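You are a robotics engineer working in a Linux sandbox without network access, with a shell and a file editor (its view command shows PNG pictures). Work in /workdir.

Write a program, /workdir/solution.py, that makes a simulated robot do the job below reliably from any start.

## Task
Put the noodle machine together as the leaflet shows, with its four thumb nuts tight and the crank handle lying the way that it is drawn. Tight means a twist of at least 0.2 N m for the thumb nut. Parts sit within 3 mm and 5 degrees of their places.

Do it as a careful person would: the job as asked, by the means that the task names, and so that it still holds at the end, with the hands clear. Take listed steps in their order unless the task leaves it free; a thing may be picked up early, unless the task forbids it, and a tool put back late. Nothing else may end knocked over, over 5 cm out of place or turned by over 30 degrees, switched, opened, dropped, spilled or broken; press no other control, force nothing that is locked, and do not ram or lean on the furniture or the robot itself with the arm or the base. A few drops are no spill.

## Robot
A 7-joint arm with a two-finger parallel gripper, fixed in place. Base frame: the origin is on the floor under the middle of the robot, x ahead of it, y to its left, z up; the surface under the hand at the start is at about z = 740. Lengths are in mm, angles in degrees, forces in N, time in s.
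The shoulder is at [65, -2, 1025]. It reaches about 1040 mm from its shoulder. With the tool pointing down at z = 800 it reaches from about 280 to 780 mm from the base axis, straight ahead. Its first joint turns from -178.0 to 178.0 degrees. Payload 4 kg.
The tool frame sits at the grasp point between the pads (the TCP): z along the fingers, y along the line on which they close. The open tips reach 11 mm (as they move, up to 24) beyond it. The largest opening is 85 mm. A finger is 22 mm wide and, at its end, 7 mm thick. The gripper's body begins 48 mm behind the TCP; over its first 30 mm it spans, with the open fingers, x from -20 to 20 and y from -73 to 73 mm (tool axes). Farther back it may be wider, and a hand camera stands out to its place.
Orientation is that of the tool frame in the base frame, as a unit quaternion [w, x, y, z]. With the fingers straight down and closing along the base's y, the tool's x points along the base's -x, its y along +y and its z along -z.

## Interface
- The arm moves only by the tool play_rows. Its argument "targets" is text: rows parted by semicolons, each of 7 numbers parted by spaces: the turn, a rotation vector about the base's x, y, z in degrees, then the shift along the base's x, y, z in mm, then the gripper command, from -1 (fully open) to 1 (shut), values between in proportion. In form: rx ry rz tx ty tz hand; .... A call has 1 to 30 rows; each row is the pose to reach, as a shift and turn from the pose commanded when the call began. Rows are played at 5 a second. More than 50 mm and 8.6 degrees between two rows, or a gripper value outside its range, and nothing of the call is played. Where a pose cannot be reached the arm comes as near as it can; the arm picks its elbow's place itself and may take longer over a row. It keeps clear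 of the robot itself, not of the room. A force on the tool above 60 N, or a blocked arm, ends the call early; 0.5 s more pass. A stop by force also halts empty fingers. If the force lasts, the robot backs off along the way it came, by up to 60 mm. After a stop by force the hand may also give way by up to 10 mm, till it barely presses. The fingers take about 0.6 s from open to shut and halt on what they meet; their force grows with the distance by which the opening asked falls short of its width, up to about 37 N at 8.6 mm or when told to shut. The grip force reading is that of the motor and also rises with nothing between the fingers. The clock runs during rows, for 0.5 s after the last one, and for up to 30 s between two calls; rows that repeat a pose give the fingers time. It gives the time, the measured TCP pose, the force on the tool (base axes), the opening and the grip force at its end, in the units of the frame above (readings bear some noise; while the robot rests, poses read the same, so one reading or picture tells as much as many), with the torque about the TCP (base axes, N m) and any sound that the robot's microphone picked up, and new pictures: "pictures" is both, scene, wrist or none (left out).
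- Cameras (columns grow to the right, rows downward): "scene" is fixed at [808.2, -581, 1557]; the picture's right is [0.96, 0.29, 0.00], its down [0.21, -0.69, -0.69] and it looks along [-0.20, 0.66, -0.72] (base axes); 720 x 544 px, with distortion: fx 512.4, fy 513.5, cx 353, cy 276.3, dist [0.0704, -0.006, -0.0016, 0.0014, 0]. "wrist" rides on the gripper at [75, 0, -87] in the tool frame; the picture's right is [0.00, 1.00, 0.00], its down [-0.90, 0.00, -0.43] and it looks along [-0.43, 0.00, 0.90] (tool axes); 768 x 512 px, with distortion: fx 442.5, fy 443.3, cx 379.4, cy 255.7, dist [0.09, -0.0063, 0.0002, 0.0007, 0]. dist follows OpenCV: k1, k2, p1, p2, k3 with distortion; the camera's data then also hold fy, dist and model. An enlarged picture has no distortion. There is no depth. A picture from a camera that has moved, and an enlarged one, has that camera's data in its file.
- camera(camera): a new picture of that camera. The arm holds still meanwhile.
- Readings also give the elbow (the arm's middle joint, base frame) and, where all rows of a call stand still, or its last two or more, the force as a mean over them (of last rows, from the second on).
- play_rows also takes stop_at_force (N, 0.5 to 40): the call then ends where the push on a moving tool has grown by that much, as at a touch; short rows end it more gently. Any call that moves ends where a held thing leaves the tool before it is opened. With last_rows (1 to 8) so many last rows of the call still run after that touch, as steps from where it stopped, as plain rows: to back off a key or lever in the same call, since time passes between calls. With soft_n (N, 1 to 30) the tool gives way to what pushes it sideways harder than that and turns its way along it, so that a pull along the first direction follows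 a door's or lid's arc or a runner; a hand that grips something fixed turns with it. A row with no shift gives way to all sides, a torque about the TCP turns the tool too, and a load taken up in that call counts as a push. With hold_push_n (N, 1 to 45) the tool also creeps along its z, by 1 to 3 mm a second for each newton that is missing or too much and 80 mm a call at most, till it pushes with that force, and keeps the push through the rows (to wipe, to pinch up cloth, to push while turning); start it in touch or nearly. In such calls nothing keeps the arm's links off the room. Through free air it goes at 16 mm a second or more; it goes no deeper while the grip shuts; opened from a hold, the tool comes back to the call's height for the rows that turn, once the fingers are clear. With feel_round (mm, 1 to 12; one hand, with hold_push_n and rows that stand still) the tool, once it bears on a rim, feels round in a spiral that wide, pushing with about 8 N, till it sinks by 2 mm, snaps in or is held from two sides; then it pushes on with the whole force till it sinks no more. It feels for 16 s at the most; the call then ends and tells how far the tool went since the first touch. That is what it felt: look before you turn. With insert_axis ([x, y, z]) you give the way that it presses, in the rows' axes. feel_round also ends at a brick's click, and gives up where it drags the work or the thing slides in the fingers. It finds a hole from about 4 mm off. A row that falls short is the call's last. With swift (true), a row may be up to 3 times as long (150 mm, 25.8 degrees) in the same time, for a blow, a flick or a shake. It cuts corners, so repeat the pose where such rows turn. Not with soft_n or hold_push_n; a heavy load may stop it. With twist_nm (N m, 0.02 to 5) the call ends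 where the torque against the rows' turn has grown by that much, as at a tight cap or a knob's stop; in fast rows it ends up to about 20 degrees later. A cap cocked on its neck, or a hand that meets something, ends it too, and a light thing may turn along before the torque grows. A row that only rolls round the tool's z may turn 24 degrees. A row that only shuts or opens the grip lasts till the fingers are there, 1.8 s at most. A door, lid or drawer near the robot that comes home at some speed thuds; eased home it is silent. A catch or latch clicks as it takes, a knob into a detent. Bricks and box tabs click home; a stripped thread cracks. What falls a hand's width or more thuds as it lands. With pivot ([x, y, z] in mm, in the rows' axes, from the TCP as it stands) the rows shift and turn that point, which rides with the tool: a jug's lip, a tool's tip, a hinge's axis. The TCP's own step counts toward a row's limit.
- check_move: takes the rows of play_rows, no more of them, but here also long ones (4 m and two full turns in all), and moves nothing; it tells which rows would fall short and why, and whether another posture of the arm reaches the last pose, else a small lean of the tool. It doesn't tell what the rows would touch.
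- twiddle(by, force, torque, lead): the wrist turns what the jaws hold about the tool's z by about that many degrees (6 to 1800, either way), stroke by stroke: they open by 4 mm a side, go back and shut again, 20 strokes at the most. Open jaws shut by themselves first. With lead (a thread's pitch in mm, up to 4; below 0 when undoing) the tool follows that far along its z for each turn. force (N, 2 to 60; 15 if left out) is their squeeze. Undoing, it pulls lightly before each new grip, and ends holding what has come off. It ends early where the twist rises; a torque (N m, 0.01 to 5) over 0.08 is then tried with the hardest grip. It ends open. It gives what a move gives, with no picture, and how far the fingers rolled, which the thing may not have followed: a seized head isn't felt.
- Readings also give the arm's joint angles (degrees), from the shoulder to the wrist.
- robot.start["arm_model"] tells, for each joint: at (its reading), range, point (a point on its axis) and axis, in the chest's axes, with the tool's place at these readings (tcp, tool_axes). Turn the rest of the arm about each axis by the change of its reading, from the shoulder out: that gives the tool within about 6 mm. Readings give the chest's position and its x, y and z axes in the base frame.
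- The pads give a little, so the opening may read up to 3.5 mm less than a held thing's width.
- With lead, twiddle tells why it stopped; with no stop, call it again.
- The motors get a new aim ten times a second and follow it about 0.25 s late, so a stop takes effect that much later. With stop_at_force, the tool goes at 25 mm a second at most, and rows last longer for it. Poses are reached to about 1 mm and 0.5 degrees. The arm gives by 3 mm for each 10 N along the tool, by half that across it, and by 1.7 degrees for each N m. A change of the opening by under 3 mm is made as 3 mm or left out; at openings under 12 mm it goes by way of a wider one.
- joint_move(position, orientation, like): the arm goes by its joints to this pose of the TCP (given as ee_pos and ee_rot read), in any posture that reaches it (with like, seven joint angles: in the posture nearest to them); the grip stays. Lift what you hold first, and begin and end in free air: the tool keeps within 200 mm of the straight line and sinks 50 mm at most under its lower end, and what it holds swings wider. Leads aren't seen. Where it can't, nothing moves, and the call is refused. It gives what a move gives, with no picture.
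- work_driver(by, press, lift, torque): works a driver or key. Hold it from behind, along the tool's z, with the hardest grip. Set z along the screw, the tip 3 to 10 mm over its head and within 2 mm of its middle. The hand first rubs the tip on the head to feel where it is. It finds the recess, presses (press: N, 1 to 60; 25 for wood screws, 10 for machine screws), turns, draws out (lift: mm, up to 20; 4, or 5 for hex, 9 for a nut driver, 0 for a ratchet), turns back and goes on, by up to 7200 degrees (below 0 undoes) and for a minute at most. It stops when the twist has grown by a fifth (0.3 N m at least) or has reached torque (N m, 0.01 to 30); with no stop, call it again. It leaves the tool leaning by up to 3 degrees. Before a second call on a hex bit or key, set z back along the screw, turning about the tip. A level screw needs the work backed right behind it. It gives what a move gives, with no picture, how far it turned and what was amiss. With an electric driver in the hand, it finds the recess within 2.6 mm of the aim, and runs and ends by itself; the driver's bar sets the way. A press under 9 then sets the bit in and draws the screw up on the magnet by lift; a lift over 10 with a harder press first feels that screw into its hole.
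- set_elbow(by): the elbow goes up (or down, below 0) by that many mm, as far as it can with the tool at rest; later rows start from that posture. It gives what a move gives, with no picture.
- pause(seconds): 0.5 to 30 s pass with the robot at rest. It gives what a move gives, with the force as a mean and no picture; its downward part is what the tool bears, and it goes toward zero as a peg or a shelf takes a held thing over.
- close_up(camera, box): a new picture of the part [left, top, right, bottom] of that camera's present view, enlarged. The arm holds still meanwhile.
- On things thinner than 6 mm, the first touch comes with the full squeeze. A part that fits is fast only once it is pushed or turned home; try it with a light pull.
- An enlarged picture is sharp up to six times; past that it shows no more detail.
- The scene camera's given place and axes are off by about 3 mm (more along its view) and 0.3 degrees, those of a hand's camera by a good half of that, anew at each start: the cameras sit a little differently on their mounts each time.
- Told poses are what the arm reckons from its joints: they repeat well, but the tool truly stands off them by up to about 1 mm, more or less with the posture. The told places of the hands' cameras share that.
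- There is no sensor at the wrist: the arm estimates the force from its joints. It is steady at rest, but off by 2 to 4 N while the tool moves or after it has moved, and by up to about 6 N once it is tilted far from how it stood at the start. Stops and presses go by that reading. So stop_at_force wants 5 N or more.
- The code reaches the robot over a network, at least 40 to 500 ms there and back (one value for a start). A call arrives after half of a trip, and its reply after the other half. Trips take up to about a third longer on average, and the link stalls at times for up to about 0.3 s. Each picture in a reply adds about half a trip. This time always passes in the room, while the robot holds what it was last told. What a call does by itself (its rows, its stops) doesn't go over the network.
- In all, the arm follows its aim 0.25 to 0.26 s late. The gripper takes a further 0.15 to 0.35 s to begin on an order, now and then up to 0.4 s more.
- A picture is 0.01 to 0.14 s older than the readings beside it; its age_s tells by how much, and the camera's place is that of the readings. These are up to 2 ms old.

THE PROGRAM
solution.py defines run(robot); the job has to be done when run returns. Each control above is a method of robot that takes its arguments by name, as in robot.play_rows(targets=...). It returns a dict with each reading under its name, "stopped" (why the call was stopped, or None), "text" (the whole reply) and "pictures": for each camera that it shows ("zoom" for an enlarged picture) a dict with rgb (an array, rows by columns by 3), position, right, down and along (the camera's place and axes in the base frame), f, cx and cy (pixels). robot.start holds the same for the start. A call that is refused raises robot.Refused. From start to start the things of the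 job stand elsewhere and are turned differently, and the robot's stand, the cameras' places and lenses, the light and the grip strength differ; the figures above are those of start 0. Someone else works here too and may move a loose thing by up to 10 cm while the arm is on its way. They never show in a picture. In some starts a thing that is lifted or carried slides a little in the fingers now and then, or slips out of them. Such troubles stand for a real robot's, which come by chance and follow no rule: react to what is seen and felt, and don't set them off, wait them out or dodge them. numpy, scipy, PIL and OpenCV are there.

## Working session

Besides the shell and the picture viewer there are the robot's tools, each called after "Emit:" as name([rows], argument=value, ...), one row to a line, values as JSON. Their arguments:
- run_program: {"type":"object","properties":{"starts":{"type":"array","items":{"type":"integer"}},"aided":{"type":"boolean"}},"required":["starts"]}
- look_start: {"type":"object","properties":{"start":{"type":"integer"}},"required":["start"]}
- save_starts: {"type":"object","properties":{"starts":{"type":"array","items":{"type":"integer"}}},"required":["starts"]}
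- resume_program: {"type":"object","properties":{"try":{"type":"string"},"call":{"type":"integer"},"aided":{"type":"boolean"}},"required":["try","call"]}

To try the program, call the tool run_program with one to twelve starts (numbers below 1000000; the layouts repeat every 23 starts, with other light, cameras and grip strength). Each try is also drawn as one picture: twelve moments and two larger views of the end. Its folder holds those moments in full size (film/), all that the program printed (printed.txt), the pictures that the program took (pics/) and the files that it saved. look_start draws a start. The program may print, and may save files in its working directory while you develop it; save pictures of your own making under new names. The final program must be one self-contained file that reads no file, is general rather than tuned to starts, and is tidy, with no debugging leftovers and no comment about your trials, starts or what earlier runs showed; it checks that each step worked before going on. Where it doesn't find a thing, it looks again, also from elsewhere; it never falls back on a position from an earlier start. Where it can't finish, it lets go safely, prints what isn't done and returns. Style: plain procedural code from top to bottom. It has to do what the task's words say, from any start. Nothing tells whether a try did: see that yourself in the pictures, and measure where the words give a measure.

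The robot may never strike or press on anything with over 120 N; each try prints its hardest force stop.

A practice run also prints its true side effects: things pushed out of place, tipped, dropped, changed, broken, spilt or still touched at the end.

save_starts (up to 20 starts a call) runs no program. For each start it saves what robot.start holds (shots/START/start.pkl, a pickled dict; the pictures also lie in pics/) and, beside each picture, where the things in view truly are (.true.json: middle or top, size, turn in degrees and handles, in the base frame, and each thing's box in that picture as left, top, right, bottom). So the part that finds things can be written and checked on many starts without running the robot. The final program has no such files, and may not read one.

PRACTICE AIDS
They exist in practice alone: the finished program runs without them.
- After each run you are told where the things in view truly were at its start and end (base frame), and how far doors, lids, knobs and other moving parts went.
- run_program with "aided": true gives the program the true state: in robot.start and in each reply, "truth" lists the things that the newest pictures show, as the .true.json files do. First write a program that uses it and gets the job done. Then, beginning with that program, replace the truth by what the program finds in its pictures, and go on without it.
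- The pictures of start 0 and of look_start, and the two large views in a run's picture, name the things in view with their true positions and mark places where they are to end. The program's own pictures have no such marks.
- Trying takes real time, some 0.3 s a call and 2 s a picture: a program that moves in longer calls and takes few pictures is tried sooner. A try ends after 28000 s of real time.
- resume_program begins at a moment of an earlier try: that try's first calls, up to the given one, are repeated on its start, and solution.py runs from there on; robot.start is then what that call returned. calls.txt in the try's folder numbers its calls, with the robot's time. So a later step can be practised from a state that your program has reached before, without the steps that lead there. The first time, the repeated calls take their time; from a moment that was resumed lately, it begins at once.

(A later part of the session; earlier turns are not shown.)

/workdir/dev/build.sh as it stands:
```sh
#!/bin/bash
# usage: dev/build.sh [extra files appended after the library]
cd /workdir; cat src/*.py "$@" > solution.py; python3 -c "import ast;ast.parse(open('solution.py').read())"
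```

```bash
cd /workdir && cat src/f_survey.py
```

```text
# ---------------------------------------------------------------- moving about and looking

COUNTS = {'frame': 1, 'cradle': 1, 'catcher': 1, 'finger guard': 1, 'feed chute': 1, 'crank handle': 1, 'clamp bar': 2,
          'bearing block': 4, 'thumb nut': 4}
# Where to look from: degrees beside the frame, radius and lean of the hand.
OVERVIEW = [(36, 400, 22), (0, 420, 22), (-34, 480, 22), (-30, 700, 32), (0, 680, 28), (28, 680, 32)]
OUTSKIRTS = [(52, 620, 22), (18, 330, 10), (-18, 350, 10), (-55, 520, 22), (-48, 700, 32), (-15, 740, 38)]
OVERHEAD = 1070.0
SEEN = 0.3


def carried_points():
    points, held = hand_shape(STATE['width'])['skin'][::5], STATE['held']
    return points if held is None else np.vstack([points, apply(STATE['in hand'], skin_of(held['shape'])[::2])])


def check_load():
    """Make sure that the fingers still have what they took."""
    thing = STATE['held']
    if thing is not None and STATE['width'] < STATE['hold'] - min(4.0, 0.6 * STATE['hold']):
        note('  SLIPPED', STATE['width'], STATE['hold'], np.round(STATE['tool'][:3, 3]), STATE['reply']['text'][-200:])
        thing.update(T=STATE['tool'] @ STATE['in hand'], lost=True)
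        STATE['held'] = None
        raise Trouble('the %s slipped out of the fingers' % thing['name'])


def travel(goal):
    """Go to a pose by the lowest way that keeps the hand and its load well clear of everything."""
    points, things = carried_points(), obstacles()
    low = max(STATE['tool'][2, 3], goal[2, 3])
    for rise, inward in ((0, 0), (25, 0), (50, 0), (80, 0), (110, 0), (80, 70), (150, 0), (150, 80), (220, 60), (300, 100)):
        height = min(low + rise, max(low, 1150))
        path = route(goal, height, inward)
        swept = [apply(T, points) for T in path if T[2, 3] > height - 0.1]
        if all(p[:, 2].min() > TABLE + 30 and clearance(p, things, 20) >= 20 for p in swept):
            break
    reply = follow(path)
    note('  travel rise %d' % rise, reply['stopped'], np.round(pose_error(goal), 1), np.round(reply['joint angles']))
    check_load()
    q = joints_for(goal)
    if q is not None and reply['elbow'][2] < STATE['shoulder'][2] + UPPER_ARM * np.cos(np.radians(q[1])) - 25 and not reply['stopped']:
        take_reading(STATE['robot'].set_elbow(by=300))
    if reply['stopped'] or pose_error(goal)[0] > 8:
        raise Trouble('the arm was stopped on its way')


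def look():
    reply = STATE['robot'].camera(camera='wrist')
    note_truth(reply)
    view = make_view(reply['pictures']['wrist'])
    view.update(T=view['told'] @ STATE['camera error'], hand=[(hand_shape(STATE['width']), STATE['tool'])])
    if STATE['held'] is not None:
        view['hand'].append((STATE['held']['shape'], STATE['tool'] @ STATE['in hand']))
    return view


def look_from(T):
    travel(T)
    return look()


def aimed_at(point, distance, twist=0.0):
    """A tool pose whose camera has the point in the middle of its picture, leaning as far as the arm's length asks."""
    azimuth, radius = to_polar(pose(*point), 0)[:2]
    for lean in (0, 10, 20, 30, 40):
        T = from_polar([azimuth, radius, point[2], 0, -lean, twist]) @ pose(*-apply(WRIST_CAMERA, [0, -0.12 * distance, distance]))
        if np.linalg.norm(wrist_from_shoulder(T)) < FULL_STRETCH + 20:
            break
    return within_reach(T)


def look_over(stations):
    return [look_from(within_reach(from_polar([STATE['azimuth'] + side, radius, OVERHEAD, 0, -lean, 0])))
            for side, radius, lean in stations]


def level(T):
    """Axes at T that are turned only about the upright."""
    return pose(*T[:3, 3], heading(T, 0 if abs(T[2, 0]) < 0.7 else 1))


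def refit(name, T, views, others, reach=5.0):
    turning = 0 if name == 'thumb nut' and T[2, 2] ** 2 > 0.5 else min(8.0, 75 * reach / SHAPES[name]['radius'])
    return fit(SHAPES[name], T, views, ON_TABLE, [reach, reach, 0, 0, 0, turning], level(T), others)


def overlaps(name, T, things):
    """Whether a part at T would lie in or under one of the things."""
    points = apply(T, SHAPES[name]['points'][::4])
    return any(blocked(shape, place, points, T[:3, 3] + [0, 0, 5000]).mean() > 0.15 for shape, place in things)


def matches(name, search, count, rest=UPRIGHT, left_out=None):
    """Fitted poses of the part that lie clear of the known things, the best first."""
    things, found = obstacles(left_out), []
    for T in candidates(name, rest, search, count):
        if not overlaps(name, T, things):
            found.append(refit(name, T, search['views'], search['blockers']))
    return sorted(found, key=lambda match: -match[1])


def green_spot(scene):
    red, green, blue = np.moveaxis(scene['rgb'], 2, 0)
    mask = ((green > 1.35 * red) & (green > 1.08 * blue) & (green > 25) & (blue > 0.9 * red)).astype(np.uint8)
    count, _, stats, middles = cv2.connectedComponentsWithStats(cv2.morphologyEx(mask, cv2.MORPH_CLOSE, np.ones((5, 5))))
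    if count > 1 and stats[1:, cv2.CC_STAT_AREA].max() > 1000:
        return on_plane(scene, middles[1 + np.argmax(stats[1:, cv2.CC_STAT_AREA])], TABLE + 35)[0]
    return None


def find_leaflet(scene, middle, views):
    """The leaflet is paler and warmer than the table round the frame."""
    around = np.vstack([ring(radius, *middle[:2], TABLE) for radius in (170, 190, 210)])
    tint = np.log((scene['rgb'] + 3) / (np.median(read(scene['rgb'], project(scene, around)[None])[0], axis=0) + 3))
    warmth = tint[..., 0] - tint[..., 2]
    paper = ((tint[..., 1] > -0.35) & (warmth > 0.035) & (warmth < 0.4) & (tint[..., 0] - tint[..., 1] < 0.17)).astype(np.uint8)
    for operation, size in ((cv2.MORPH_OPEN, 3), (cv2.MORPH_CLOSE, 21), (cv2.MORPH_OPEN, 31), (cv2.MORPH_DILATE, 11)):
        paper = cv2.morphologyEx(paper, operation, np.ones((size, size)))
    found = []
    for mask in (paper, np.ones_like(paper)):
        search = search_area([dict(scene, directions=edge_directions(scene) * mask[..., None])], middle, 560)
        for T in candidates('leaflet', UPRIGHT, search, 6):
            T, score = fit(SHAPES['leaflet'], T, [scene], [40, 8, 3, 0.3, 0.3, 3], [50, 6, 0, 0, 0, 2])
            T, more = fit(SHAPES['leaflet'], pose(*T[:2, 3], TABLE, heading(T)), views, ON_TABLE, [16, 12, 0, 0, 0, 2])
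            found.append((T, score + more))
    T, score = max(found, key=lambda match: match[1])
    note('leaflet', np.round(T[:3, 3]), round(heading(T)), np.round([f[1] for f in found], 2))
    return T if score > 0.5 else None


def calibrate(frame, views):
    """Find how the wrist camera sits on its mount from the frame as it shows from several sides."""
    seen = []
    for view in views:
        T, score = fit(frame['shape'], frame['T'], [view], [5, 5, 5, 2, 2, 2], [4, 4, 0, 0, 0, 1])
        if score > 0.3 and len(visible_edges(frame['shape'], T, view)) > 500:
            seen.append((view['told'], inverse(view['T']) @ T))

    def misfit(x):
        T = frame['T'] @ nudge(x[6:])
        errors = [step_of(inverse(T) @ told @ nudge(x[:6]) @ relative) / [0.5, 0.5, 0.5, 0.1, 0.1, 0.1] for told, relative in seen]
        return np.concatenate(errors + [x[:6] / [1.2, 1.2, 1.2, 0.15, 0.15, 0.15], [(T[2, 3] - TABLE) / 0.4], T[2, :2] / 0.0005])

    x = least_squares(misfit, np.zeros(12), loss='soft_l1').x
    note('calibration', len(seen), np.round(x, 2), round(float(np.std(misfit(x))), 2))
    STATE['camera error'], frame['T'] = nudge(x[:6]), frame['T'] @ nudge(x[6:])
    for view in views:
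        view['T'] = view['told'] @ STATE['camera error']


def fit_roller(name, T, views, others):
    """A roller in its notches may lie either way round and a little to one side."""
    tries = [fit(SHAPES[name], T @ S, views, [5, 0.02, 0.02, 0.01, 0.01, 0.01], [7, 0, 0, 0, 0, 0], others=others) for S in HALF_TURNS]
    note('  roller', name, [(np.round((inverse(T) @ U)[0, 3], 1), round(float(s), 2)) for U, s in tries])
    return max(tries, key=lambda match: match[1])


def find_lost(views, middle, reach, names=COUNTS):
    """Search the views round the middle for the things whose places are not known."""
    search = search_area(views, middle, reach, [(t['shape'], t['T']) for t in THINGS if not t['lost'] and t['shape']['radius'] > 120])
    for name in names:
        lost = [thing for thing in named(name) if thing['lost'] and thing['on'] is None]
        found = matches(name, search, 2 * len(lost) + 3) if lost else []
        note('  find', name, [(*np.round(T[:2, 3]).astype(int).tolist(), round(heading(T)), round(float(s), 2)) for T, s in found]) if lost else None
        for T, score in found:
            if lost and score > (0.24 if name == "frame" else SEEN) and not overlaps(name, T, obstacles()):
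                move_thing(lost.pop(), T)


def anything_lost():
    return any(thing['lost'] for thing in THINGS)


def search_table(views):
    """Search the whole table for what is lost, from more and more places."""
    for stations in (OVERVIEW, OUTSKIRTS)[len(views) > 0:]:
        if anything_lost():
            views = views + look_over(stations)
            find_lost(views, STATE['middle'], 640)


def review(point):
    """Look round a point anew: follow the things that have shifted and search for those that are gone."""
    views = []
    for twist in (0, 80, -80):
        views.append(look_from(aimed_at([*point[:2], TABLE], 400, twist)))
        for thing in THINGS:
            if not thing['lost'] and thing['on'] is None and thing is not STATE['held'] and thing['name'] in COUNTS:
                if np.linalg.norm(thing['T'][:2, 3] - point[:2]) < 150 + thing['shape']['radius'] and in_sight(thing, thing['T'], views):
                    T, score = refit(thing['name'], thing['T'], views, obstacles(thing))
                    note('  review', thing['name'], np.round(step_of(inverse(thing['T']) @ T), 1), round(score, 2))
                    move_thing(thing, T) if score > SEEN else lose(thing)
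        if anything_lost():
            find_lost(views, point, 300)
        if not anything_lost():
            return
    search_table([])


def in_sight(thing, place, views):
    """Whether most of the thing, if it stood at this place, would show in one of the views."""
    points, others = apply(place, thing['shape']['points'][::5]), obstacles(thing)
    for view in views:
        shown = in_picture(view, project(view, points))
        for shape, T in view['hand'] + others:
            shown &= ~blocked(shape, T, points, view['T'][:3, 3])
        if shown.mean() > 0.55:
            return True
    return False


def survey(scene):
    """Look the table over and list the frame, the leaflet and the parts."""
    for name, count in COUNTS.items():
        for _ in range(count):
            add_thing(name)
    frame, cradle, middle = named('frame')[0], named('cradle')[0], green_spot(scene)
    STATE['middle'] = np.array([550.0, 200.0, TABLE]) if middle is None else middle
    STATE['trouble spot'] = STATE['middle']
    STATE['azimuth'] = to_polar(pose(*STATE['middle']), 0)[0]
    views = look_over(OVERVIEW)
    find_lost(views, STATE['middle'], 300, ['frame'])
    if frame['lost']:
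        views += look_over(OUTSKIRTS)
        find_lost(views, STATE['middle'], 640, ['frame'])
    if frame['lost']:
        raise Trouble('the frame is nowhere to be seen')
    STATE['middle'] = apply(frame['T'], frame['shape']['middle'])
    leaflet = find_leaflet(scene, STATE['middle'], views)
    if leaflet is not None:
        add_thing('leaflet', leaflet)
    views += [look_from(aimed_at(apply(frame['T'], [10, -10, 50]), 370, twist)) for twist in (100, 0, -100)]
    calibrate(frame, views)
    find_lost(views, STATE['middle'], 640, ['cradle'])
    if not cradle['lost']:
        for name, y, z in CRADLE_NOTCHES:
            add_thing(name, fit_roller(name, cradle['T'] @ pose(0, y, z), views, obstacles())[0], cradle)
    find_lost(views, STATE['middle'], 640)
    search_table(views)
    corners = np.vstack([apply(T, np.vstack(shape['solids'])) for shape, T in obstacles()])
    STATE['work area'] = corners[corners[:, 2] < TABLE + 5]
```

```bash
cd /workdir && cat src/g_handle.py src/h_job.py src/z_dev.py
```

```text
# ---------------------------------------------------------------- taking and setting down


def feel_to(T, force=10.0):
    """Move gently to a pose; tells whether the hand met something on the way."""
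    stopped = follow([T], 5.0, stop_at_force=force)['stopped']
    check_load()
    return bool(stopped)


def raise_hand(height, pace=25.0):
    free = shifted(STATE['tool'], 20 * way_out(STATE['tool']) * (STATE['held'] is None))
    follow([within_reach(shifted(free, [0, 0, h])) for h in np.linspace(0, height - (free - STATE['tool'])[2, 3], 5)], pace)
    check_load()


def sight(thing):
    """Make sure from close by that a loose thing lies where it is thought to, and refine its pose."""
    view, name, was = look(), thing['name'], thing['T']
    if thing['on'] is not None and thing['on']['name'] == 'cradle':
        cradle = thing['on']
        T, score = refit('cradle', cradle['T'], [view], obstacles(cradle), 4.0)
        note('  cradle', np.round(step_of(inverse(cradle['T']) @ T), 1), round(score, 2))
        if score < SEEN:
            lose(cradle)
            raise Trouble('the cradle is not where it was')
        move_thing(cradle, T)
        T, score = fit_roller(name, thing['T'], [view], obstacles(thing))
        if name == 'ribbed roller' and T[:3, 0] @ was[:3, 0] < 0:
            T = T @ HALF_TURNS[1]
        least = 0.12
    else:
        others = obstacles(thing)
        T, score = refit(name, was, [view], others, 6.0)
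        for U, rival in matches(name, search_area([view], was[:3, 3], 60 + thing['shape']['radius']), 3, left_out=thing)[:1]:
            note('  rival', np.round(step_of(inverse(was) @ U), 1), round(rival, 2))
            if rival > 1.15 * score and in_sight(thing, U, [view]):
                T, score = U, rival
        least = SEEN
    note('  sight', name, np.round(step_of(inverse(was) @ T), 1), round(score, 2))
    if score < least:
        thing['on'] = None
        lose(thing)
        raise Trouble('the %s is not where it was' % name)
    move_thing(thing, T)


def take(thing, plan):
    STATE['grip'] = -1.0
    for _ in range(3):
        travel(look_pose(thing['T'] @ plan['G']))
        sight(thing)
        cost, opening = rate_pick(thing, plan)
        T = thing['T'] @ plan['G']
        if cost + strain(T) > 25:
            raise Trouble('the %s needs another grasp' % thing['name'])
        if pose_error(look_pose(T))[0] < 12 and pose_error(look_pose(T))[1] < 10:
            break
    set_opening(opening)
    follow([shifted(T, [0, 0, 45])], 20.0)
    met = feel_to(T)
    note('  down', met, np.round(step_of(inverse(T) @ STATE['tool']), 1))
    if met and pose_error(T)[0] > 2.5:
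        raise Trouble('the fingers met something at the ' + thing['name'])
    settle(T)
    reply = set_opening(0)
    note('  closed', reply['grip_width'], reply['gripper_force'], np.round(step_of(inverse(T) @ STATE['tool']), 1), reply['force'])
    if not max(1.2, plan['width'] - 3.6) < STATE['width'] < plan['width'] + 2.5:
        set_opening(max(opening, STATE['width'] + 4))
        raise Trouble('the fingers missed the ' + thing['name'])
    thing['on'] = None
    STATE.update({'held': thing, 'hold': STATE['width'], 'in hand': inverse(plan['G']), 'as taken': inverse(plan['G'])})
    raise_hand(40)
    note('  lifted', STATE['width'], STATE['reply']['force'], STATE['reply']['stopped'])


def sight_load(view):
    """See how the part sits in the fingers. One picture tells its distance only roughly, so that leans on the grasp."""
    thing, tool = STATE['held'], STATE['tool']
    bare, shape = dict(view, hand=view['hand'][:1]), thing['shape']
    pads = tool @ pose(z=tip_length(STATE['hold']) - 6)
    turning = 3 if thing['name'] == 'finger guard' else 0.5
    tries = [fit(shape, tool @ STATE['in hand'], [bare], [spread, 0.5, spread, turning, 2 * spread, turning], reach, pads, obstacles())
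             for spread, reach in ((2, [4, 0, 4, 0, 5, 0]), (8, [10, 0, 14, 0, 24, 0]))]
    T, score = tries[1] if tries[1][1] > 1.15 * tries[0][1] else tries[0]
    middle = apply(T, shape['points'][visible_edges(shape, T, bare)]).mean(0) if score > 0.2 else None
    note('  load', [(np.round(step_of(inverse(pads) @ U @ inverse(tool @ STATE['as taken']) @ pads), 1), round(float(s), 2)) for U, s in tries])
    if middle is None:
        return False
    ray = (middle - view['T'][:3, 3]) / np.linalg.norm(middle - view['T'][:3, 3])
    gap = apply(tool @ STATE['as taken'] @ inverse(T), middle) - middle
    doubt, slide = min(3.0, 100 / shape['radius']), max(1.0, np.linalg.norm(np.cross(gap, ray)))
    T = shifted(T, ray * (gap @ ray) * doubt ** 2 / (doubt ** 2 + slide ** 2))
    note('    along %.1f aside %.1f ->' % (gap @ ray, np.linalg.norm(np.cross(gap, ray))), np.round(step_of(inverse(pads) @ T @ inverse(tool @ STATE['as taken']) @ pads), 1))
    STATE['in hand'], view['hand'] = inverse(tool) @ T, view['hand'][:1] + [(shape, T)]
    return True


def sight_frame(view):
    frame = named('frame')[0]
    T, score = fit(frame['shape'], frame['T'], [view], [2, 2, 1, 0.001, 0.001, 1], [4, 4, 0, 0, 0, 1.5], others=obstacles(frame))
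    note('  frame', np.round(step_of(inverse(frame['T']) @ T), 2), round(score, 2))
    if score < 0.22:
        lose(frame)
        raise Trouble('the frame is not where it was')
    move_thing(frame, T)


def line_up(seat, offset):
    """Hold the part at the offset from its seat (both in the frame's axes), as the camera sees the two."""
    frame = named('frame')[0]
    for _ in range(4):
        view = look()
        sight_load(view)
        sight_frame(view)
        T = frame['T'] @ shifted(seat, offset) @ inverse(STATE['in hand'])
        off, turned = pose_error(T)
        if off > 5:
            feel_to(T)
        settle(T)
        check_load()
        if off < 1.5 and turned < 1:
            break


def let_go():
    thing = STATE['held']
    thing.update(T=STATE['tool'] @ STATE['in hand'], lost=False)
    set_opening(release_width(STATE['hold']))
    STATE['held'] = None


def set_down(goal):
    """Stand the held part on the table."""
    thing = STATE['held']
    travel(shifted(goal, [0, 0, 40]) @ inverse(STATE['in hand']))
    sight_load(look())
    T = goal @ inverse(STATE['in hand'])
    feel_to(shifted(T, [0, 0, 15]))
    met = feel_to(shifted(T, [0, 0, -2]), 7.0)
    note('  set down', met, np.round(STATE['tool'][:3, 3] - T[:3, 3], 1))
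    if STATE['tool'][2, 3] > T[2, 3] + 6:
        raise Trouble('something is in the way on the table')
    let_go()
    thing['T'] = goal
    raise_hand(50)


def insert(name, seat, entry, drop):
    """Bring the held part from its entry to its seat; where it catches, look again and feel for the way in."""
    frame, way = named('frame')[0], entry / np.linalg.norm(entry)
    slack = {'thumb nut': 10.5, 'crank handle': 3.0}.get(name, 4.5)
    for attempt in range(4):
        line_up(seat, entry)
        outward = frame['T'][:3, :3] @ way
        T = shifted(frame['T'] @ seat @ inverse(STATE['in hand']), drop * outward)
        met = feel_to(shifted(T, -1.5 * outward * (drop == 0)))
        note('  placed', met, np.round(frame['T'][:3, :3].T @ (STATE['tool'][:3, 3] - T[:3, 3]), 1), STATE['reply']['force'])
        if (STATE['tool'][:3, 3] - T[:3, 3]) @ outward > slack and (attempt > 0 or name == 'crank handle') and drop == 0:
            play([STATE['tool']] * 5, hold_push_n=10, feel_round=4, insert_axis=list(-outward))
            check_load()
            note('  felt', np.round(frame['T'][:3, :3].T @ (STATE['tool'][:3, 3] - T[:3, 3]), 1), STATE['reply']['stopped'])
        left = (STATE['tool'][:3, 3] - T[:3, 3]) @ outward
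        if left < slack:
            return
        follow([shifted(STATE['tool'], (np.linalg.norm(entry) - left - drop) * outward)], 8.0)
        check_load()
    raise Trouble('the %s does not go in' % name)


def screw_down():
    """Turn the nut on its stud until it is tight."""
    turned = 0.0
    for _ in range(7):
        reply = take_reading(STATE['robot'].twiddle(by=1800, force=20, torque=0.4, lead=1.0))
        turned += reply.get('fingers rolled', 0)
        note('  twiddle', np.round(STATE['tool'][:3, 3], 1), turned, reply['stopped'])
        if reply['stopped']:
            return 'twist' in reply['stopped']
    return False


def check_seat(thing):
    """See that the part which was let go sits at its place."""
    view = look()
    sight_frame(view)
    shape, seat = thing['shape'], thing['T']
    T, score = fit(shape, seat, [view], [2, 2, 2, 1, 1, 1], [2, 2, 4, 0, 0, 0], others=obstacles(thing))
    U, more = fit(shape, seat, [view], [0.05, 0.05, 5, 0.02, 0.02, 0.02], [0, 0, 12, 0, 0, 0], level(seat), obstacles(thing))
    note('  check', np.round(step_of(inverse(seat) @ T), 1), round(score, 2), 'height', round(U[2, 3] - seat[2, 3], 1), round(more, 2), len(visible_edges(shape, seat, view, obstacles(thing))))


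def fit_part(name, place):
    """Bring one more part of this kind to its place. Returns False where it has only been set down handier."""
    frame = named('frame')[0]
    loose = [thing for thing in named(name) if thing['on'] is not frame and not thing['lost']]
    if frame['lost'] or not loose:
        raise Trouble('the %s is not to be found' % ('frame' if frame['lost'] else name))
    thing, plan = choose_move(loose, goals_for(name, place))
    if plan is None:
        raise Trouble('there is no way to bring the %s to its place' % name)
    note('STEP', name, place, 'staging %s cost %.1f lean %d drop %d opening %d width %.1f' % tuple(plan[k] for k in ('staging', 'total', 'lean', 'drop', 'opening', 'width')), np.round(thing['T'][:3, 3]), 't=%.0f' % STATE['reply']['time'])
    STATE['trouble spot'] = thing['T'][:3, 3]
    seat, entry = inverse(frame['T']) @ plan['goal'], entry_of(name, place)
    take(thing, plan)
    STATE['home'] = thing['T']
    if plan['staging']:
        set_down(plan['goal'])
        return False
    above = frame['T'] @ shifted(seat, entry) @ plan['G']
    travel(within_reach(shifted(above, [0, 0, max(15, 150 - place[2] - entry[2])])))
    insert(name, seat, entry, plan['drop'])
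    if name == 'thumb nut':
        STATE['held'] = None
        tight = screw_down()
        note('  tight', tight)
        STATE['grip'] = grip_command(38)
    else:
        let_go()
    thing.update(T=frame['T'] @ (pose(*place) if name == 'thumb nut' else seat), on=frame)
    raise_hand(60)
    check_seat(thing)
    return True


def recover():
    """After trouble: free the hand, and see how things now stand."""
    if STATE['held'] is not None:
        raise_hand(60)
        set_down(STATE['home'])
    else:
        raise_hand(60)
    STATE['grip'] = -1.0
    lost = [thing['T'][:3, 3] for thing in THINGS if thing['lost'] and thing['T'] is not None]
    review(lost[0] if lost else STATE['trouble spot'])


# ---------------------------------------------------------------- the job

STEPS = ([('catcher', (0, -79.5, 14)), ('ribbed roller', (0, -83, 48)), ('ribbed roller', (0, -57, 48))]
         + [('bearing block', (x, 0, 32)) for x in (-75, 75)] + [('smooth roller', (0, 0, 58))]
         + [('bearing block', (x, 0, 71)) for x in (-75, 75)] + [('smooth roller', (0, 0, 97))]
         + [('clamp bar', (x, 0, 111)) for x in (-75, 75)] + [('thumb nut', (x, y, 121)) for x, y in STUDS]
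         + [('finger guard', (0, -100, 74)), ('feed chute', (0, 72, 70)), ('crank handle', (128, 0, 49))])


def do_step(name, place):
    troubles = 0
    while troubles < 4:
        try:
            if troubles and STATE['unsettled']:
                recover()
                STATE['unsettled'] = False
            if fit_part(name, place):
                return True
            troubles += 0.5
            STATE['unsettled'] = False
        except (Trouble, STATE['robot'].Refused) as trouble:
            print('%s: %s' % (name, trouble))
            note('TROUBLE', trouble, 't=%.0f' % STATE['reply']['time'])
            troubles += 1
            STATE['unsettled'] = True
    return False


def run(robot):
    STATE.update({'robot': robot, 'grip': -1.0, 'held': None, 'camera error': np.eye(4),
                  'shoulder': np.array(robot.start['chest position']) + [60, 0, 0]})
    take_reading(robot.start)
    survey(make_view(robot.start['pictures']['scene']))
    for number, (name, place) in enumerate(STEPS):
        checkpoint(number)
        if not do_step(name, place):
            print('Not done:', ', '.join(step[0] for step in STEPS[number:]))
            break
    raise_hand(80)


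def note(*words):
    print(*words, file=open('log.txt', 'a'))


def note_truth(reply):
    STATE['looks'] = STATE.get('looks', 0) + 1
    note('  look', STATE['looks'], 't=%.1f' % STATE['reply']['time'])
    last = STATE.setdefault('truth', {})
    if reply.get('truth'):
        import json
        print(json.dumps({'look': STATE['looks'], 'truth': reply['truth'], 'known': [(t['name'], t['lost'], None if t['T'] is None else np.round(t['T'], 4).tolist()) for t in THINGS],
                          'held': STATE['held'] and (STATE['held']['name'], np.round(STATE['tool'] @ STATE['in hand'], 4).tolist()), 'width': STATE['width']}, default=lambda o: np.asarray(o).tolist()), file=open('truth.jsonl', 'a'))


def checkpoint(number):
    import pickle
    things = [dict(t, shape=None, on=None if t['on'] is None else t['on']['name']) for t in THINGS]
    pickle.dump((things, {k: v for k, v in STATE.items() if k not in ('robot', 'reply', 'held')}, STATE['reply']['time']), open('state%02d.pkl' % number, 'wb'))
```

```bash
cd /workdir && dev/build.sh && ls runs
```

```text
003_start0
004_start0
005_start0
006_start0
007_start3
008_start0
008_start12
008_start16
008_start9
009_start0
010_start0
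011_start0
012_start0
013_start0
014_start0
015_start1
015_start2
015_start3
015_start4
015_start5
015_start6
```

Emit:
run_program(starts=[1,2,3,4,5,6], aided=true)

```text
start 1: the program ran to its end; ended at 419 s after 178 calls; force stops 0; side effects: none; picture: runs/016_start1/film.png
truly, at the start (base frame, mm): noodle machine frame middle [590.0, 299.0, 806.0], turned -53.0 degrees; bearing block middle [817.0, 228.0, 759.0], turned 165.0 degrees; bearing block middle [620.0, 70.0, 759.0], turned 175.0 degrees; bearing block middle [504.0, 116.0, 759.0], turned -152.0 degrees; bearing block middle [752.0, -94.0, 759.0], turned -119.0 degrees; smooth roller middle [290.0, 354.0, 764.0], turned 48.0 degrees; ribbed roller middle [378.0, 455.0, 762.0], turned -133.0 degrees; clamp bar middle [613.0, -8.0, 745.0], turned 38.0 degrees; smooth roller middle [338.0, 405.0, 764.0], turned 48.0 degrees; ribbed roller middle [416.0, 496.0, 762.0], turned -133.0 degrees; clamp bar middle [766.0, -148.0, 745.0], turned -46.0 degrees; noodle catcher middle [822.0, -10.0, 758.0], turned -53.0 degrees; finger guard middle [601.0, 617.0, 752.0], turned -148.0 degrees; feed chute middle [897.0, 115.0, 752.0], turned -34.0 degrees; crank handle middle [718.0, 113.0, 749.0], turned 16.0 degrees; thumb nut middle [445.0, 204.0, 747.0], turned -50.0 degrees
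truly, at the end (base frame, mm): noodle machine frame middle [590.0, 299.0, 806.0], turned -53.0 degrees; bearing block middle [817.0, 228.0, 759.0], turned 165.0 degrees; bearing block middle [620.0, 70.0, 759.0], turned 175.0 degrees; bearing block middle [504.0, 116.0, 759.0], turned -152.0 degrees; bearing block middle [752.0, -94.0, 759.0], turned -119.0 degrees; smooth roller middle [290.0, 354.0, 764.0], turned 48.0 degrees; ribbed roller middle [522.0, 269.0, 788.0], turned 37.0 degrees; clamp bar middle [613.0, -8.0, 745.0], turned 38.0 degrees; smooth roller middle [337.0, 405.0, 764.0], turned 48.0 degrees; ribbed roller middle [415.0, 495.0, 762.0], turned -133.0 degrees; clamp bar middle [766.0, -148.0, 745.0], turned -46.0 degrees; noodle catcher middle [525.0, 271.0, 772.0], turned -53.0 degrees; finger guard middle [601.0, 617.0, 752.0], turned -148.0 degrees; feed chute middle [897.0, 115.0, 752.0], turned -34.0 degrees; crank handle middle [718.0, 113.0, 749.0], turned 16.0 degrees; thumb nut middle [445.0, 204.0, 747.0], turned -50.0 degrees
ribbed roller: the ribbed roller slipped out of the fingers
ribbed roller: the ribbed roller is not to be found
ribbed roller: the ribbed roller is not to be found
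ribbed roller: the ribbed roller is not to be found
Not done: ribbed roller, bearing block, bearing block, smooth roller, bearing block, bearing block, smooth roller, clamp bar, clamp bar, thumb nut, thumb nut, thumb nut, thumb nut, finger guard, feed chute, crank handle

start 2: the program ran to its end; ended at 388 s after 146 calls; force stops 0; side effects: nm ribbed1 is still touched; picture: runs/016_start2/film.png
truly, at the start (base frame, mm): noodle machine frame middle [523.0, 358.0, 806.0], turned -41.0 degrees; bearing block middle [513.0, 134.0, 759.0], turned -38.0 degrees; bearing block middle [477.0, 174.0, 759.0], turned -138.0 degrees; bearing block middle [599.0, 14.0, 759.0], turned 143.0 degrees; bearing block middle [543.0, 28.0, 759.0], turned 121.0 degrees; smooth roller middle [214.0, 420.0, 764.0], turned 46.0 degrees; ribbed roller middle [305.0, 518.0, 762.0], turned -135.0 degrees; clamp bar middle [670.0, -22.0, 745.0], turned 43.0 degrees; smooth roller middle [263.0, 470.0, 764.0], turned 46.0 degrees; ribbed roller middle [345.0, 557.0, 762.0], turned -135.0 degrees; clamp bar middle [710.0, -82.0, 745.0], turned -47.0 degrees; noodle catcher middle [779.0, 34.0, 758.0], turned -57.0 degrees; finger guard middle [511.0, 628.0, 752.0], turned 70.0 degrees; feed chute middle [830.0, 163.0, 752.0], turned -48.0 degrees; crank handle middle [652.0, 137.0, 749.0], turned -48.0 degrees; thumb nut middle [360.0, 279.0, 747.0], turned 157.0 degrees
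truly, at the end (base frame, mm): noodle machine frame middle [523.0, 358.0, 806.0], turned -41.0 degrees; bearing block middle [513.0, 134.0, 759.0], turned -38.0 degrees; bearing block middle [477.0, 174.0, 759.0], turned -138.0 degrees; bearing block middle [599.0, 14.0, 759.0], turned 143.0 degrees; bearing block middle [543.0, 28.0, 759.0], turned 121.0 degrees; smooth roller middle [213.0, 420.0, 764.0], turned 46.0 degrees; ribbed roller middle [463.0, 316.0, 788.0], turned -131.0 degrees; clamp bar middle [670.0, -22.0, 745.0], turned 43.0 degrees; smooth roller middle [263.0, 469.0, 764.0], turned 46.0 degrees; ribbed roller middle [478.0, 344.0, 947.0], turned -132.0 degrees; clamp bar middle [710.0, -82.0, 745.0], turned -47.0 degrees; noodle catcher middle [464.0, 318.0, 772.0], turned -41.0 degrees; finger guard middle [511.0, 628.0, 752.0], turned 70.0 degrees; feed chute middle [830.0, 163.0, 752.0], turned -48.0 degrees; crank handle middle [652.0, 137.0, 749.0], turned -48.0 degrees; thumb nut middle [360.0, 279.0, 747.0], turned 157.0 degrees
ribbed roller: the arm was stopped on its way
ribbed roller: the arm was stopped on its way
ribbed roller: the arm was stopped on its way
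ribbed roller: the arm was stopped on its way
Not done: ribbed roller, bearing block, bearing block, smooth roller, bearing block, bearing block, smooth roller, clamp bar, clamp bar, thumb nut, thumb nut, thumb nut, thumb nut, finger guard, feed chute, crank handle

start 3: the program ran to its end; ended at 1874 s after 525 calls; force stops 0; side effects: none; picture: runs/016_start3/film.png
truly, at the start (base frame, mm): noodle machine frame middle [393.0, 411.0, 806.0], turned -45.0 degrees; bearing block middle [567.0, 289.0, 759.0], turned -165.0 degrees; bearing block middle [280.0, 256.0, 759.0], turned 29.0 degrees; bearing block middle [547.0, 65.0, 759.0], turned 76.0 degrees; bearing block middle [580.0, 352.0, 759.0], turned -147.0 degrees; smooth roller middle [65.0, 470.0, 764.0], turned 44.0 degrees; ribbed roller middle [160.0, 565.0, 762.0], turned -137.0 degrees; clamp bar middle [410.0, 127.0, 745.0], turned 180.0 degrees; smooth roller middle [116.0, 518.0, 764.0], turned 44.0 degrees; ribbed roller middle [201.0, 603.0, 762.0], turned -137.0 degrees; clamp bar middle [529.0, -16.0, 745.0], turned 41.0 degrees; noodle catcher middle [613.0, 145.0, 758.0], turned -26.0 degrees; finger guard middle [315.0, 763.0, 752.0], turned -78.0 degrees; feed chute middle [703.0, 226.0, 752.0], turned -38.0 degrees; crank handle middle [476.0, 229.0, 749.0], turned 118.0 degrees; thumb nut middle [496.0, 619.0, 747.0], turned 110.0 degrees
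truly, at the end (base frame, mm): noodle machine frame middle [393.0, 411.0, 806.0], turned -45.0 degrees; bearing block middle [335.0, 485.0, 791.0], turned -45.0 degrees; bearing block middle [442.0, 379.0, 830.0], turned -45.0 degrees; bearing block middle [335.0, 485.0, 830.0], turned 135.0 degrees; bearing block middle [443.0, 378.0, 791.0], turned -45.0 degrees; smooth roller middle [392.0, 429.0, 798.0], turned 46.0 degrees; ribbed roller middle [330.0, 373.0, 788.0], turned 45.0 degrees; clamp bar middle [442.0, 379.0, 856.0], turned 135.0 degrees; smooth roller middle [392.0, 429.0, 837.0], turned 46.0 degrees; ribbed roller middle [348.0, 391.0, 788.0], turned 45.0 degrees; clamp bar middle [337.0, 484.0, 856.0], turned 135.0 degrees; noodle catcher middle [332.0, 375.0, 772.0], turned -45.0 degrees; finger guard middle [318.0, 361.0, 826.0], turned -45.0 degrees; feed chute middle [440.0, 482.0, 822.0], turned -45.0 degrees; crank handle middle [473.0, 302.0, 795.0], turned -45.0 degrees; thumb nut middle [459.0, 396.0, 868.0], turned 52.0 degrees
thumb nut: the thumb nut slipped out of the fingers
crank handle: the crank handle slipped out of the fingers

start 4: the program ran to its end; ended at 354 s after 148 calls; force stops 0; side effects: nm ribbed1 is still touched; picture: runs/016_start4/film.png
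truly, at the start (base frame, mm): noodle machine frame middle [535.0, 341.0, 806.0], turned -45.0 degrees; bearing block middle [489.0, 117.0, 759.0], turned 117.0 degrees; bearing block middle [656.0, 27.0, 759.0], turned 33.0 degrees; bearing block middle [692.0, -101.0, 759.0], turned -120.0 degrees; bearing block middle [669.0, -35.0, 759.0], turned 108.0 degrees; smooth roller middle [199.0, 460.0, 764.0], turned 34.0 degrees; ribbed roller middle [309.0, 535.0, 762.0], turned -147.0 degrees; clamp bar middle [654.0, 153.0, 745.0], turned -94.0 degrees; smooth roller middle [257.0, 497.0, 764.0], turned 34.0 degrees; ribbed roller middle [356.0, 566.0, 762.0], turned -147.0 degrees; clamp bar middle [922.0, 42.0, 745.0], turned 105.0 degrees; noodle catcher middle [772.0, 96.0, 758.0], turned -45.0 degrees; finger guard middle [587.0, 642.0, 752.0], turned 140.0 degrees; feed chute middle [834.0, 163.0, 752.0], turned -45.0 degrees; crank handle middle [705.0, 249.0, 749.0], turned -131.0 degrees; thumb nut middle [479.0, 176.0, 747.0], turned -169.0 degrees
truly, at the end (base frame, mm): noodle machine frame middle [535.0, 341.0, 806.0], turned -45.0 degrees; bearing block middle [489.0, 117.0, 759.0], turned 117.0 degrees; bearing block middle [656.0, 27.0, 759.0], turned 33.0 degrees; bearing block middle [692.0, -101.0, 759.0], turned -120.0 degrees; bearing block middle [669.0, -35.0, 759.0], turned 108.0 degrees; smooth roller middle [198.0, 460.0, 764.0], turned 33.0 degrees; ribbed roller middle [472.0, 302.0, 788.0], turned 45.0 degrees; clamp bar middle [654.0, 153.0, 745.0], turned -94.0 degrees; smooth roller middle [257.0, 497.0, 764.0], turned 33.0 degrees; ribbed roller middle [485.0, 338.0, 947.0], turned -134.0 degrees; clamp bar middle [922.0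, 42.0, 745.0], turned 105.0 degrees; noodle catcher middle [475.0, 305.0, 772.0], turned -45.0 degrees; finger guard middle [587.0, 642.0, 752.0], turned 140.0 degrees; feed chute middle [834.0, 163.0, 752.0], turned -45.0 degrees; crank handle middle [705.0, 249.0, 749.0], turned -131.0 degrees; thumb nut middle [479.0, 176.0, 747.0], turned -169.0 degrees
ribbed roller: the arm was stopped on its way
ribbed roller: the arm was stopped on its way
ribbed roller: the arm was stopped on its way
ribbed roller: the arm was stopped on its way
Not done: ribbed roller, bearing block, bearing block, smooth roller, bearing block, bearing block, smooth roller, clamp bar, clamp bar, thumb nut, thumb nut, thumb nut, thumb nut, finger guard, feed chute, crank handle

start 5: the program ran to its end; ended at 696 s after 361 calls; force stops 0; side effects: none; picture: runs/016_start5/film.png
truly, at the start (base frame, mm): noodle machine frame middle [535.0, 270.0, 806.0], turned -45.0 degrees; bearing block middle [496.0, 62.0, 759.0], turned -90.0 degrees; bearing block middle [590.0, -88.0, 759.0], turned -26.0 degrees; bearing block middle [436.0, 129.0, 759.0], turned 90.0 degrees; bearing block middle [733.0, 165.0, 759.0], turned 141.0 degrees; smooth roller middle [205.0, 365.0, 764.0], turned 34.0 degrees; ribbed roller middle [315.0, 442.0, 762.0], turned -147.0 degrees; clamp bar middle [669.0, -47.0, 745.0], turned 175.0 degrees; smooth roller middle [263.0, 403.0, 764.0], turned 34.0 degrees; ribbed roller middle [361.0, 473.0, 762.0], turned -147.0 degrees; clamp bar middle [710.0, -155.0, 745.0], turned -76.0 degrees; noodle catcher middle [777.0, -13.0, 758.0], turned -43.0 degrees; finger guard middle [510.0, 612.0, 752.0], turned -62.0 degrees; feed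 chute middle [824.0, 92.0, 752.0], turned -43.0 degrees; crank handle middle [640.0, 85.0, 749.0], turned -45.0 degrees; thumb nut middle [363.0, 186.0, 747.0], turned 143.0 degrees
truly, at the end (base frame, mm): noodle machine frame middle [535.0, 270.0, 806.0], turned -45.0 degrees; bearing block middle [584.0, 237.0, 791.0], turned -45.0 degrees; bearing block middle [477.0, 343.0, 791.0], turned -45.0 degrees; bearing block middle [477.0, 343.0, 830.0], turned 135.0 degrees; bearing block middle [583.0, 237.0, 830.0], turned 135.0 degrees; smooth roller middle [205.0, 365.0, 764.0], turned 34.0 degrees; ribbed roller middle [471.0, 232.0, 788.0], turned 45.0 degrees; clamp bar middle [669.0, -47.0, 745.0], turned 175.0 degrees; smooth roller middle [528.0, 293.0, 798.0], turned -134.0 degrees; ribbed roller middle [490.0, 250.0, 788.0], turned 45.0 degrees; clamp bar middle [710.0, -155.0, 745.0], turned -76.0 degrees; noodle catcher middle [474.0, 233.0, 772.0], turned -45.0 degrees; finger guard middle [510.0, 612.0, 752.0], turned -62.0 degrees; feed chute middle [824.0, 92.0, 752.0], turned -43.0 degrees; crank handle middle [640.0, 85.0, 749.0], turned -45.0 degrees; thumb nut middle [363.0, 186.0, 747.0], turned 143.0 degrees
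smooth roller: the smooth roller slipped out of the fingers
smooth roller: the smooth roller is not to be found
smooth roller: the smooth roller is not to be found
smooth roller: the smooth roller is not to be found
smooth roller: the smooth roller is not to be found
Not done: smooth roller, clamp bar, clamp bar, thumb nut, thumb nut, thumb nut, thumb nut, finger guard, feed chute, crank handle

start 6: the program ran to its end; ended at 1625 s after 533 calls; force stops 0; side effects: nm feed is still touched; picture: runs/016_start6/film.png
truly, at the start (base frame, mm): noodle machine frame middle [551.0, 278.0, 806.0], turned -46.0 degrees; bearing block middle [395.0, 183.0, 759.0], turned -107.0 degrees; bearing block middle [486.0, 68.0, 759.0], turned -94.0 degrees; bearing block middle [733.0, 235.0, 759.0], turned -80.0 degrees; bearing block middle [706.0, -192.0, 759.0], turned 99.0 degrees; smooth roller middle [206.0, 388.0, 764.0], turned 37.0 degrees; ribbed roller middle [312.0, 471.0, 762.0], turned -144.0 degrees; clamp bar middle [552.0, 28.0, 745.0], turned -136.0 degrees; smooth roller middle [263.0, 430.0, 764.0], turned 37.0 degrees; ribbed roller middle [357.0, 504.0, 762.0], turned -144.0 degrees; clamp bar middle [711.0, -130.0, 745.0], turned -133.0 degrees; noodle catcher middle [778.0, -16.0, 758.0], turned -43.0 degrees; finger guard middle [506.0, 625.0, 752.0], turned 10.0 degrees; feed chute middle [923.0, -3.0, 752.0], turned 122.0 degrees; crank handle middle [700.0, 125.0, 749.0], turned -44.0 degrees; thumb nut middle [498.0, 448.0, 747.0], turned 126.0 degrees
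truly, at the end (base frame, mm): noodle machine frame middle [551.0, 278.0, 806.0], turned -46.0 degrees; bearing block middle [599.0, 244.0, 791.0], turned -46.0 degrees; bearing block middle [496.0, 353.0, 791.0], turned -47.0 degrees; bearing block middle [599.0, 244.0, 830.0], turned -46.0 degrees; bearing block middle [495.0, 353.0, 830.0], turned 134.0 degrees; smooth roller middle [550.0, 296.0, 798.0], turned 44.0 degrees; clamp bar middle [599.0, 244.0, 856.0], turned 133.0 degrees; smooth roller middle [550.0, 295.0, 837.0], turned 44.0 degrees; ribbed roller middle [506.0, 259.0, 788.0], turned 44.0 degrees; clamp bar middle [495.0, 353.0, 856.0], turned 134.0 degrees; noodle catcher middle [490.0, 245.0, 772.0], turned -46.0 degrees; finger guard middle [475.0, 230.0, 826.0], turned -46.0 degrees; feed chute middle [799.0, 16.0, 830.0], turned 60.0 degrees; crank handle middle [700.0, 125.0, 749.0], turned -44.0 degrees; thumb nut middle [513.0, 370.0, 868.0], turned 71.0 degrees; thumb nut middle [477.0, 336.0, 868.0], turned -115.0 degrees
clamp bar: the fingers missed the clamp bar
feed chute: the feed chute does not go in
feed chute: something is in the way on the table
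feed chute: something is in the way on the table
feed chute: something is in the way on the table
Not done: feed chute, crank handle
```

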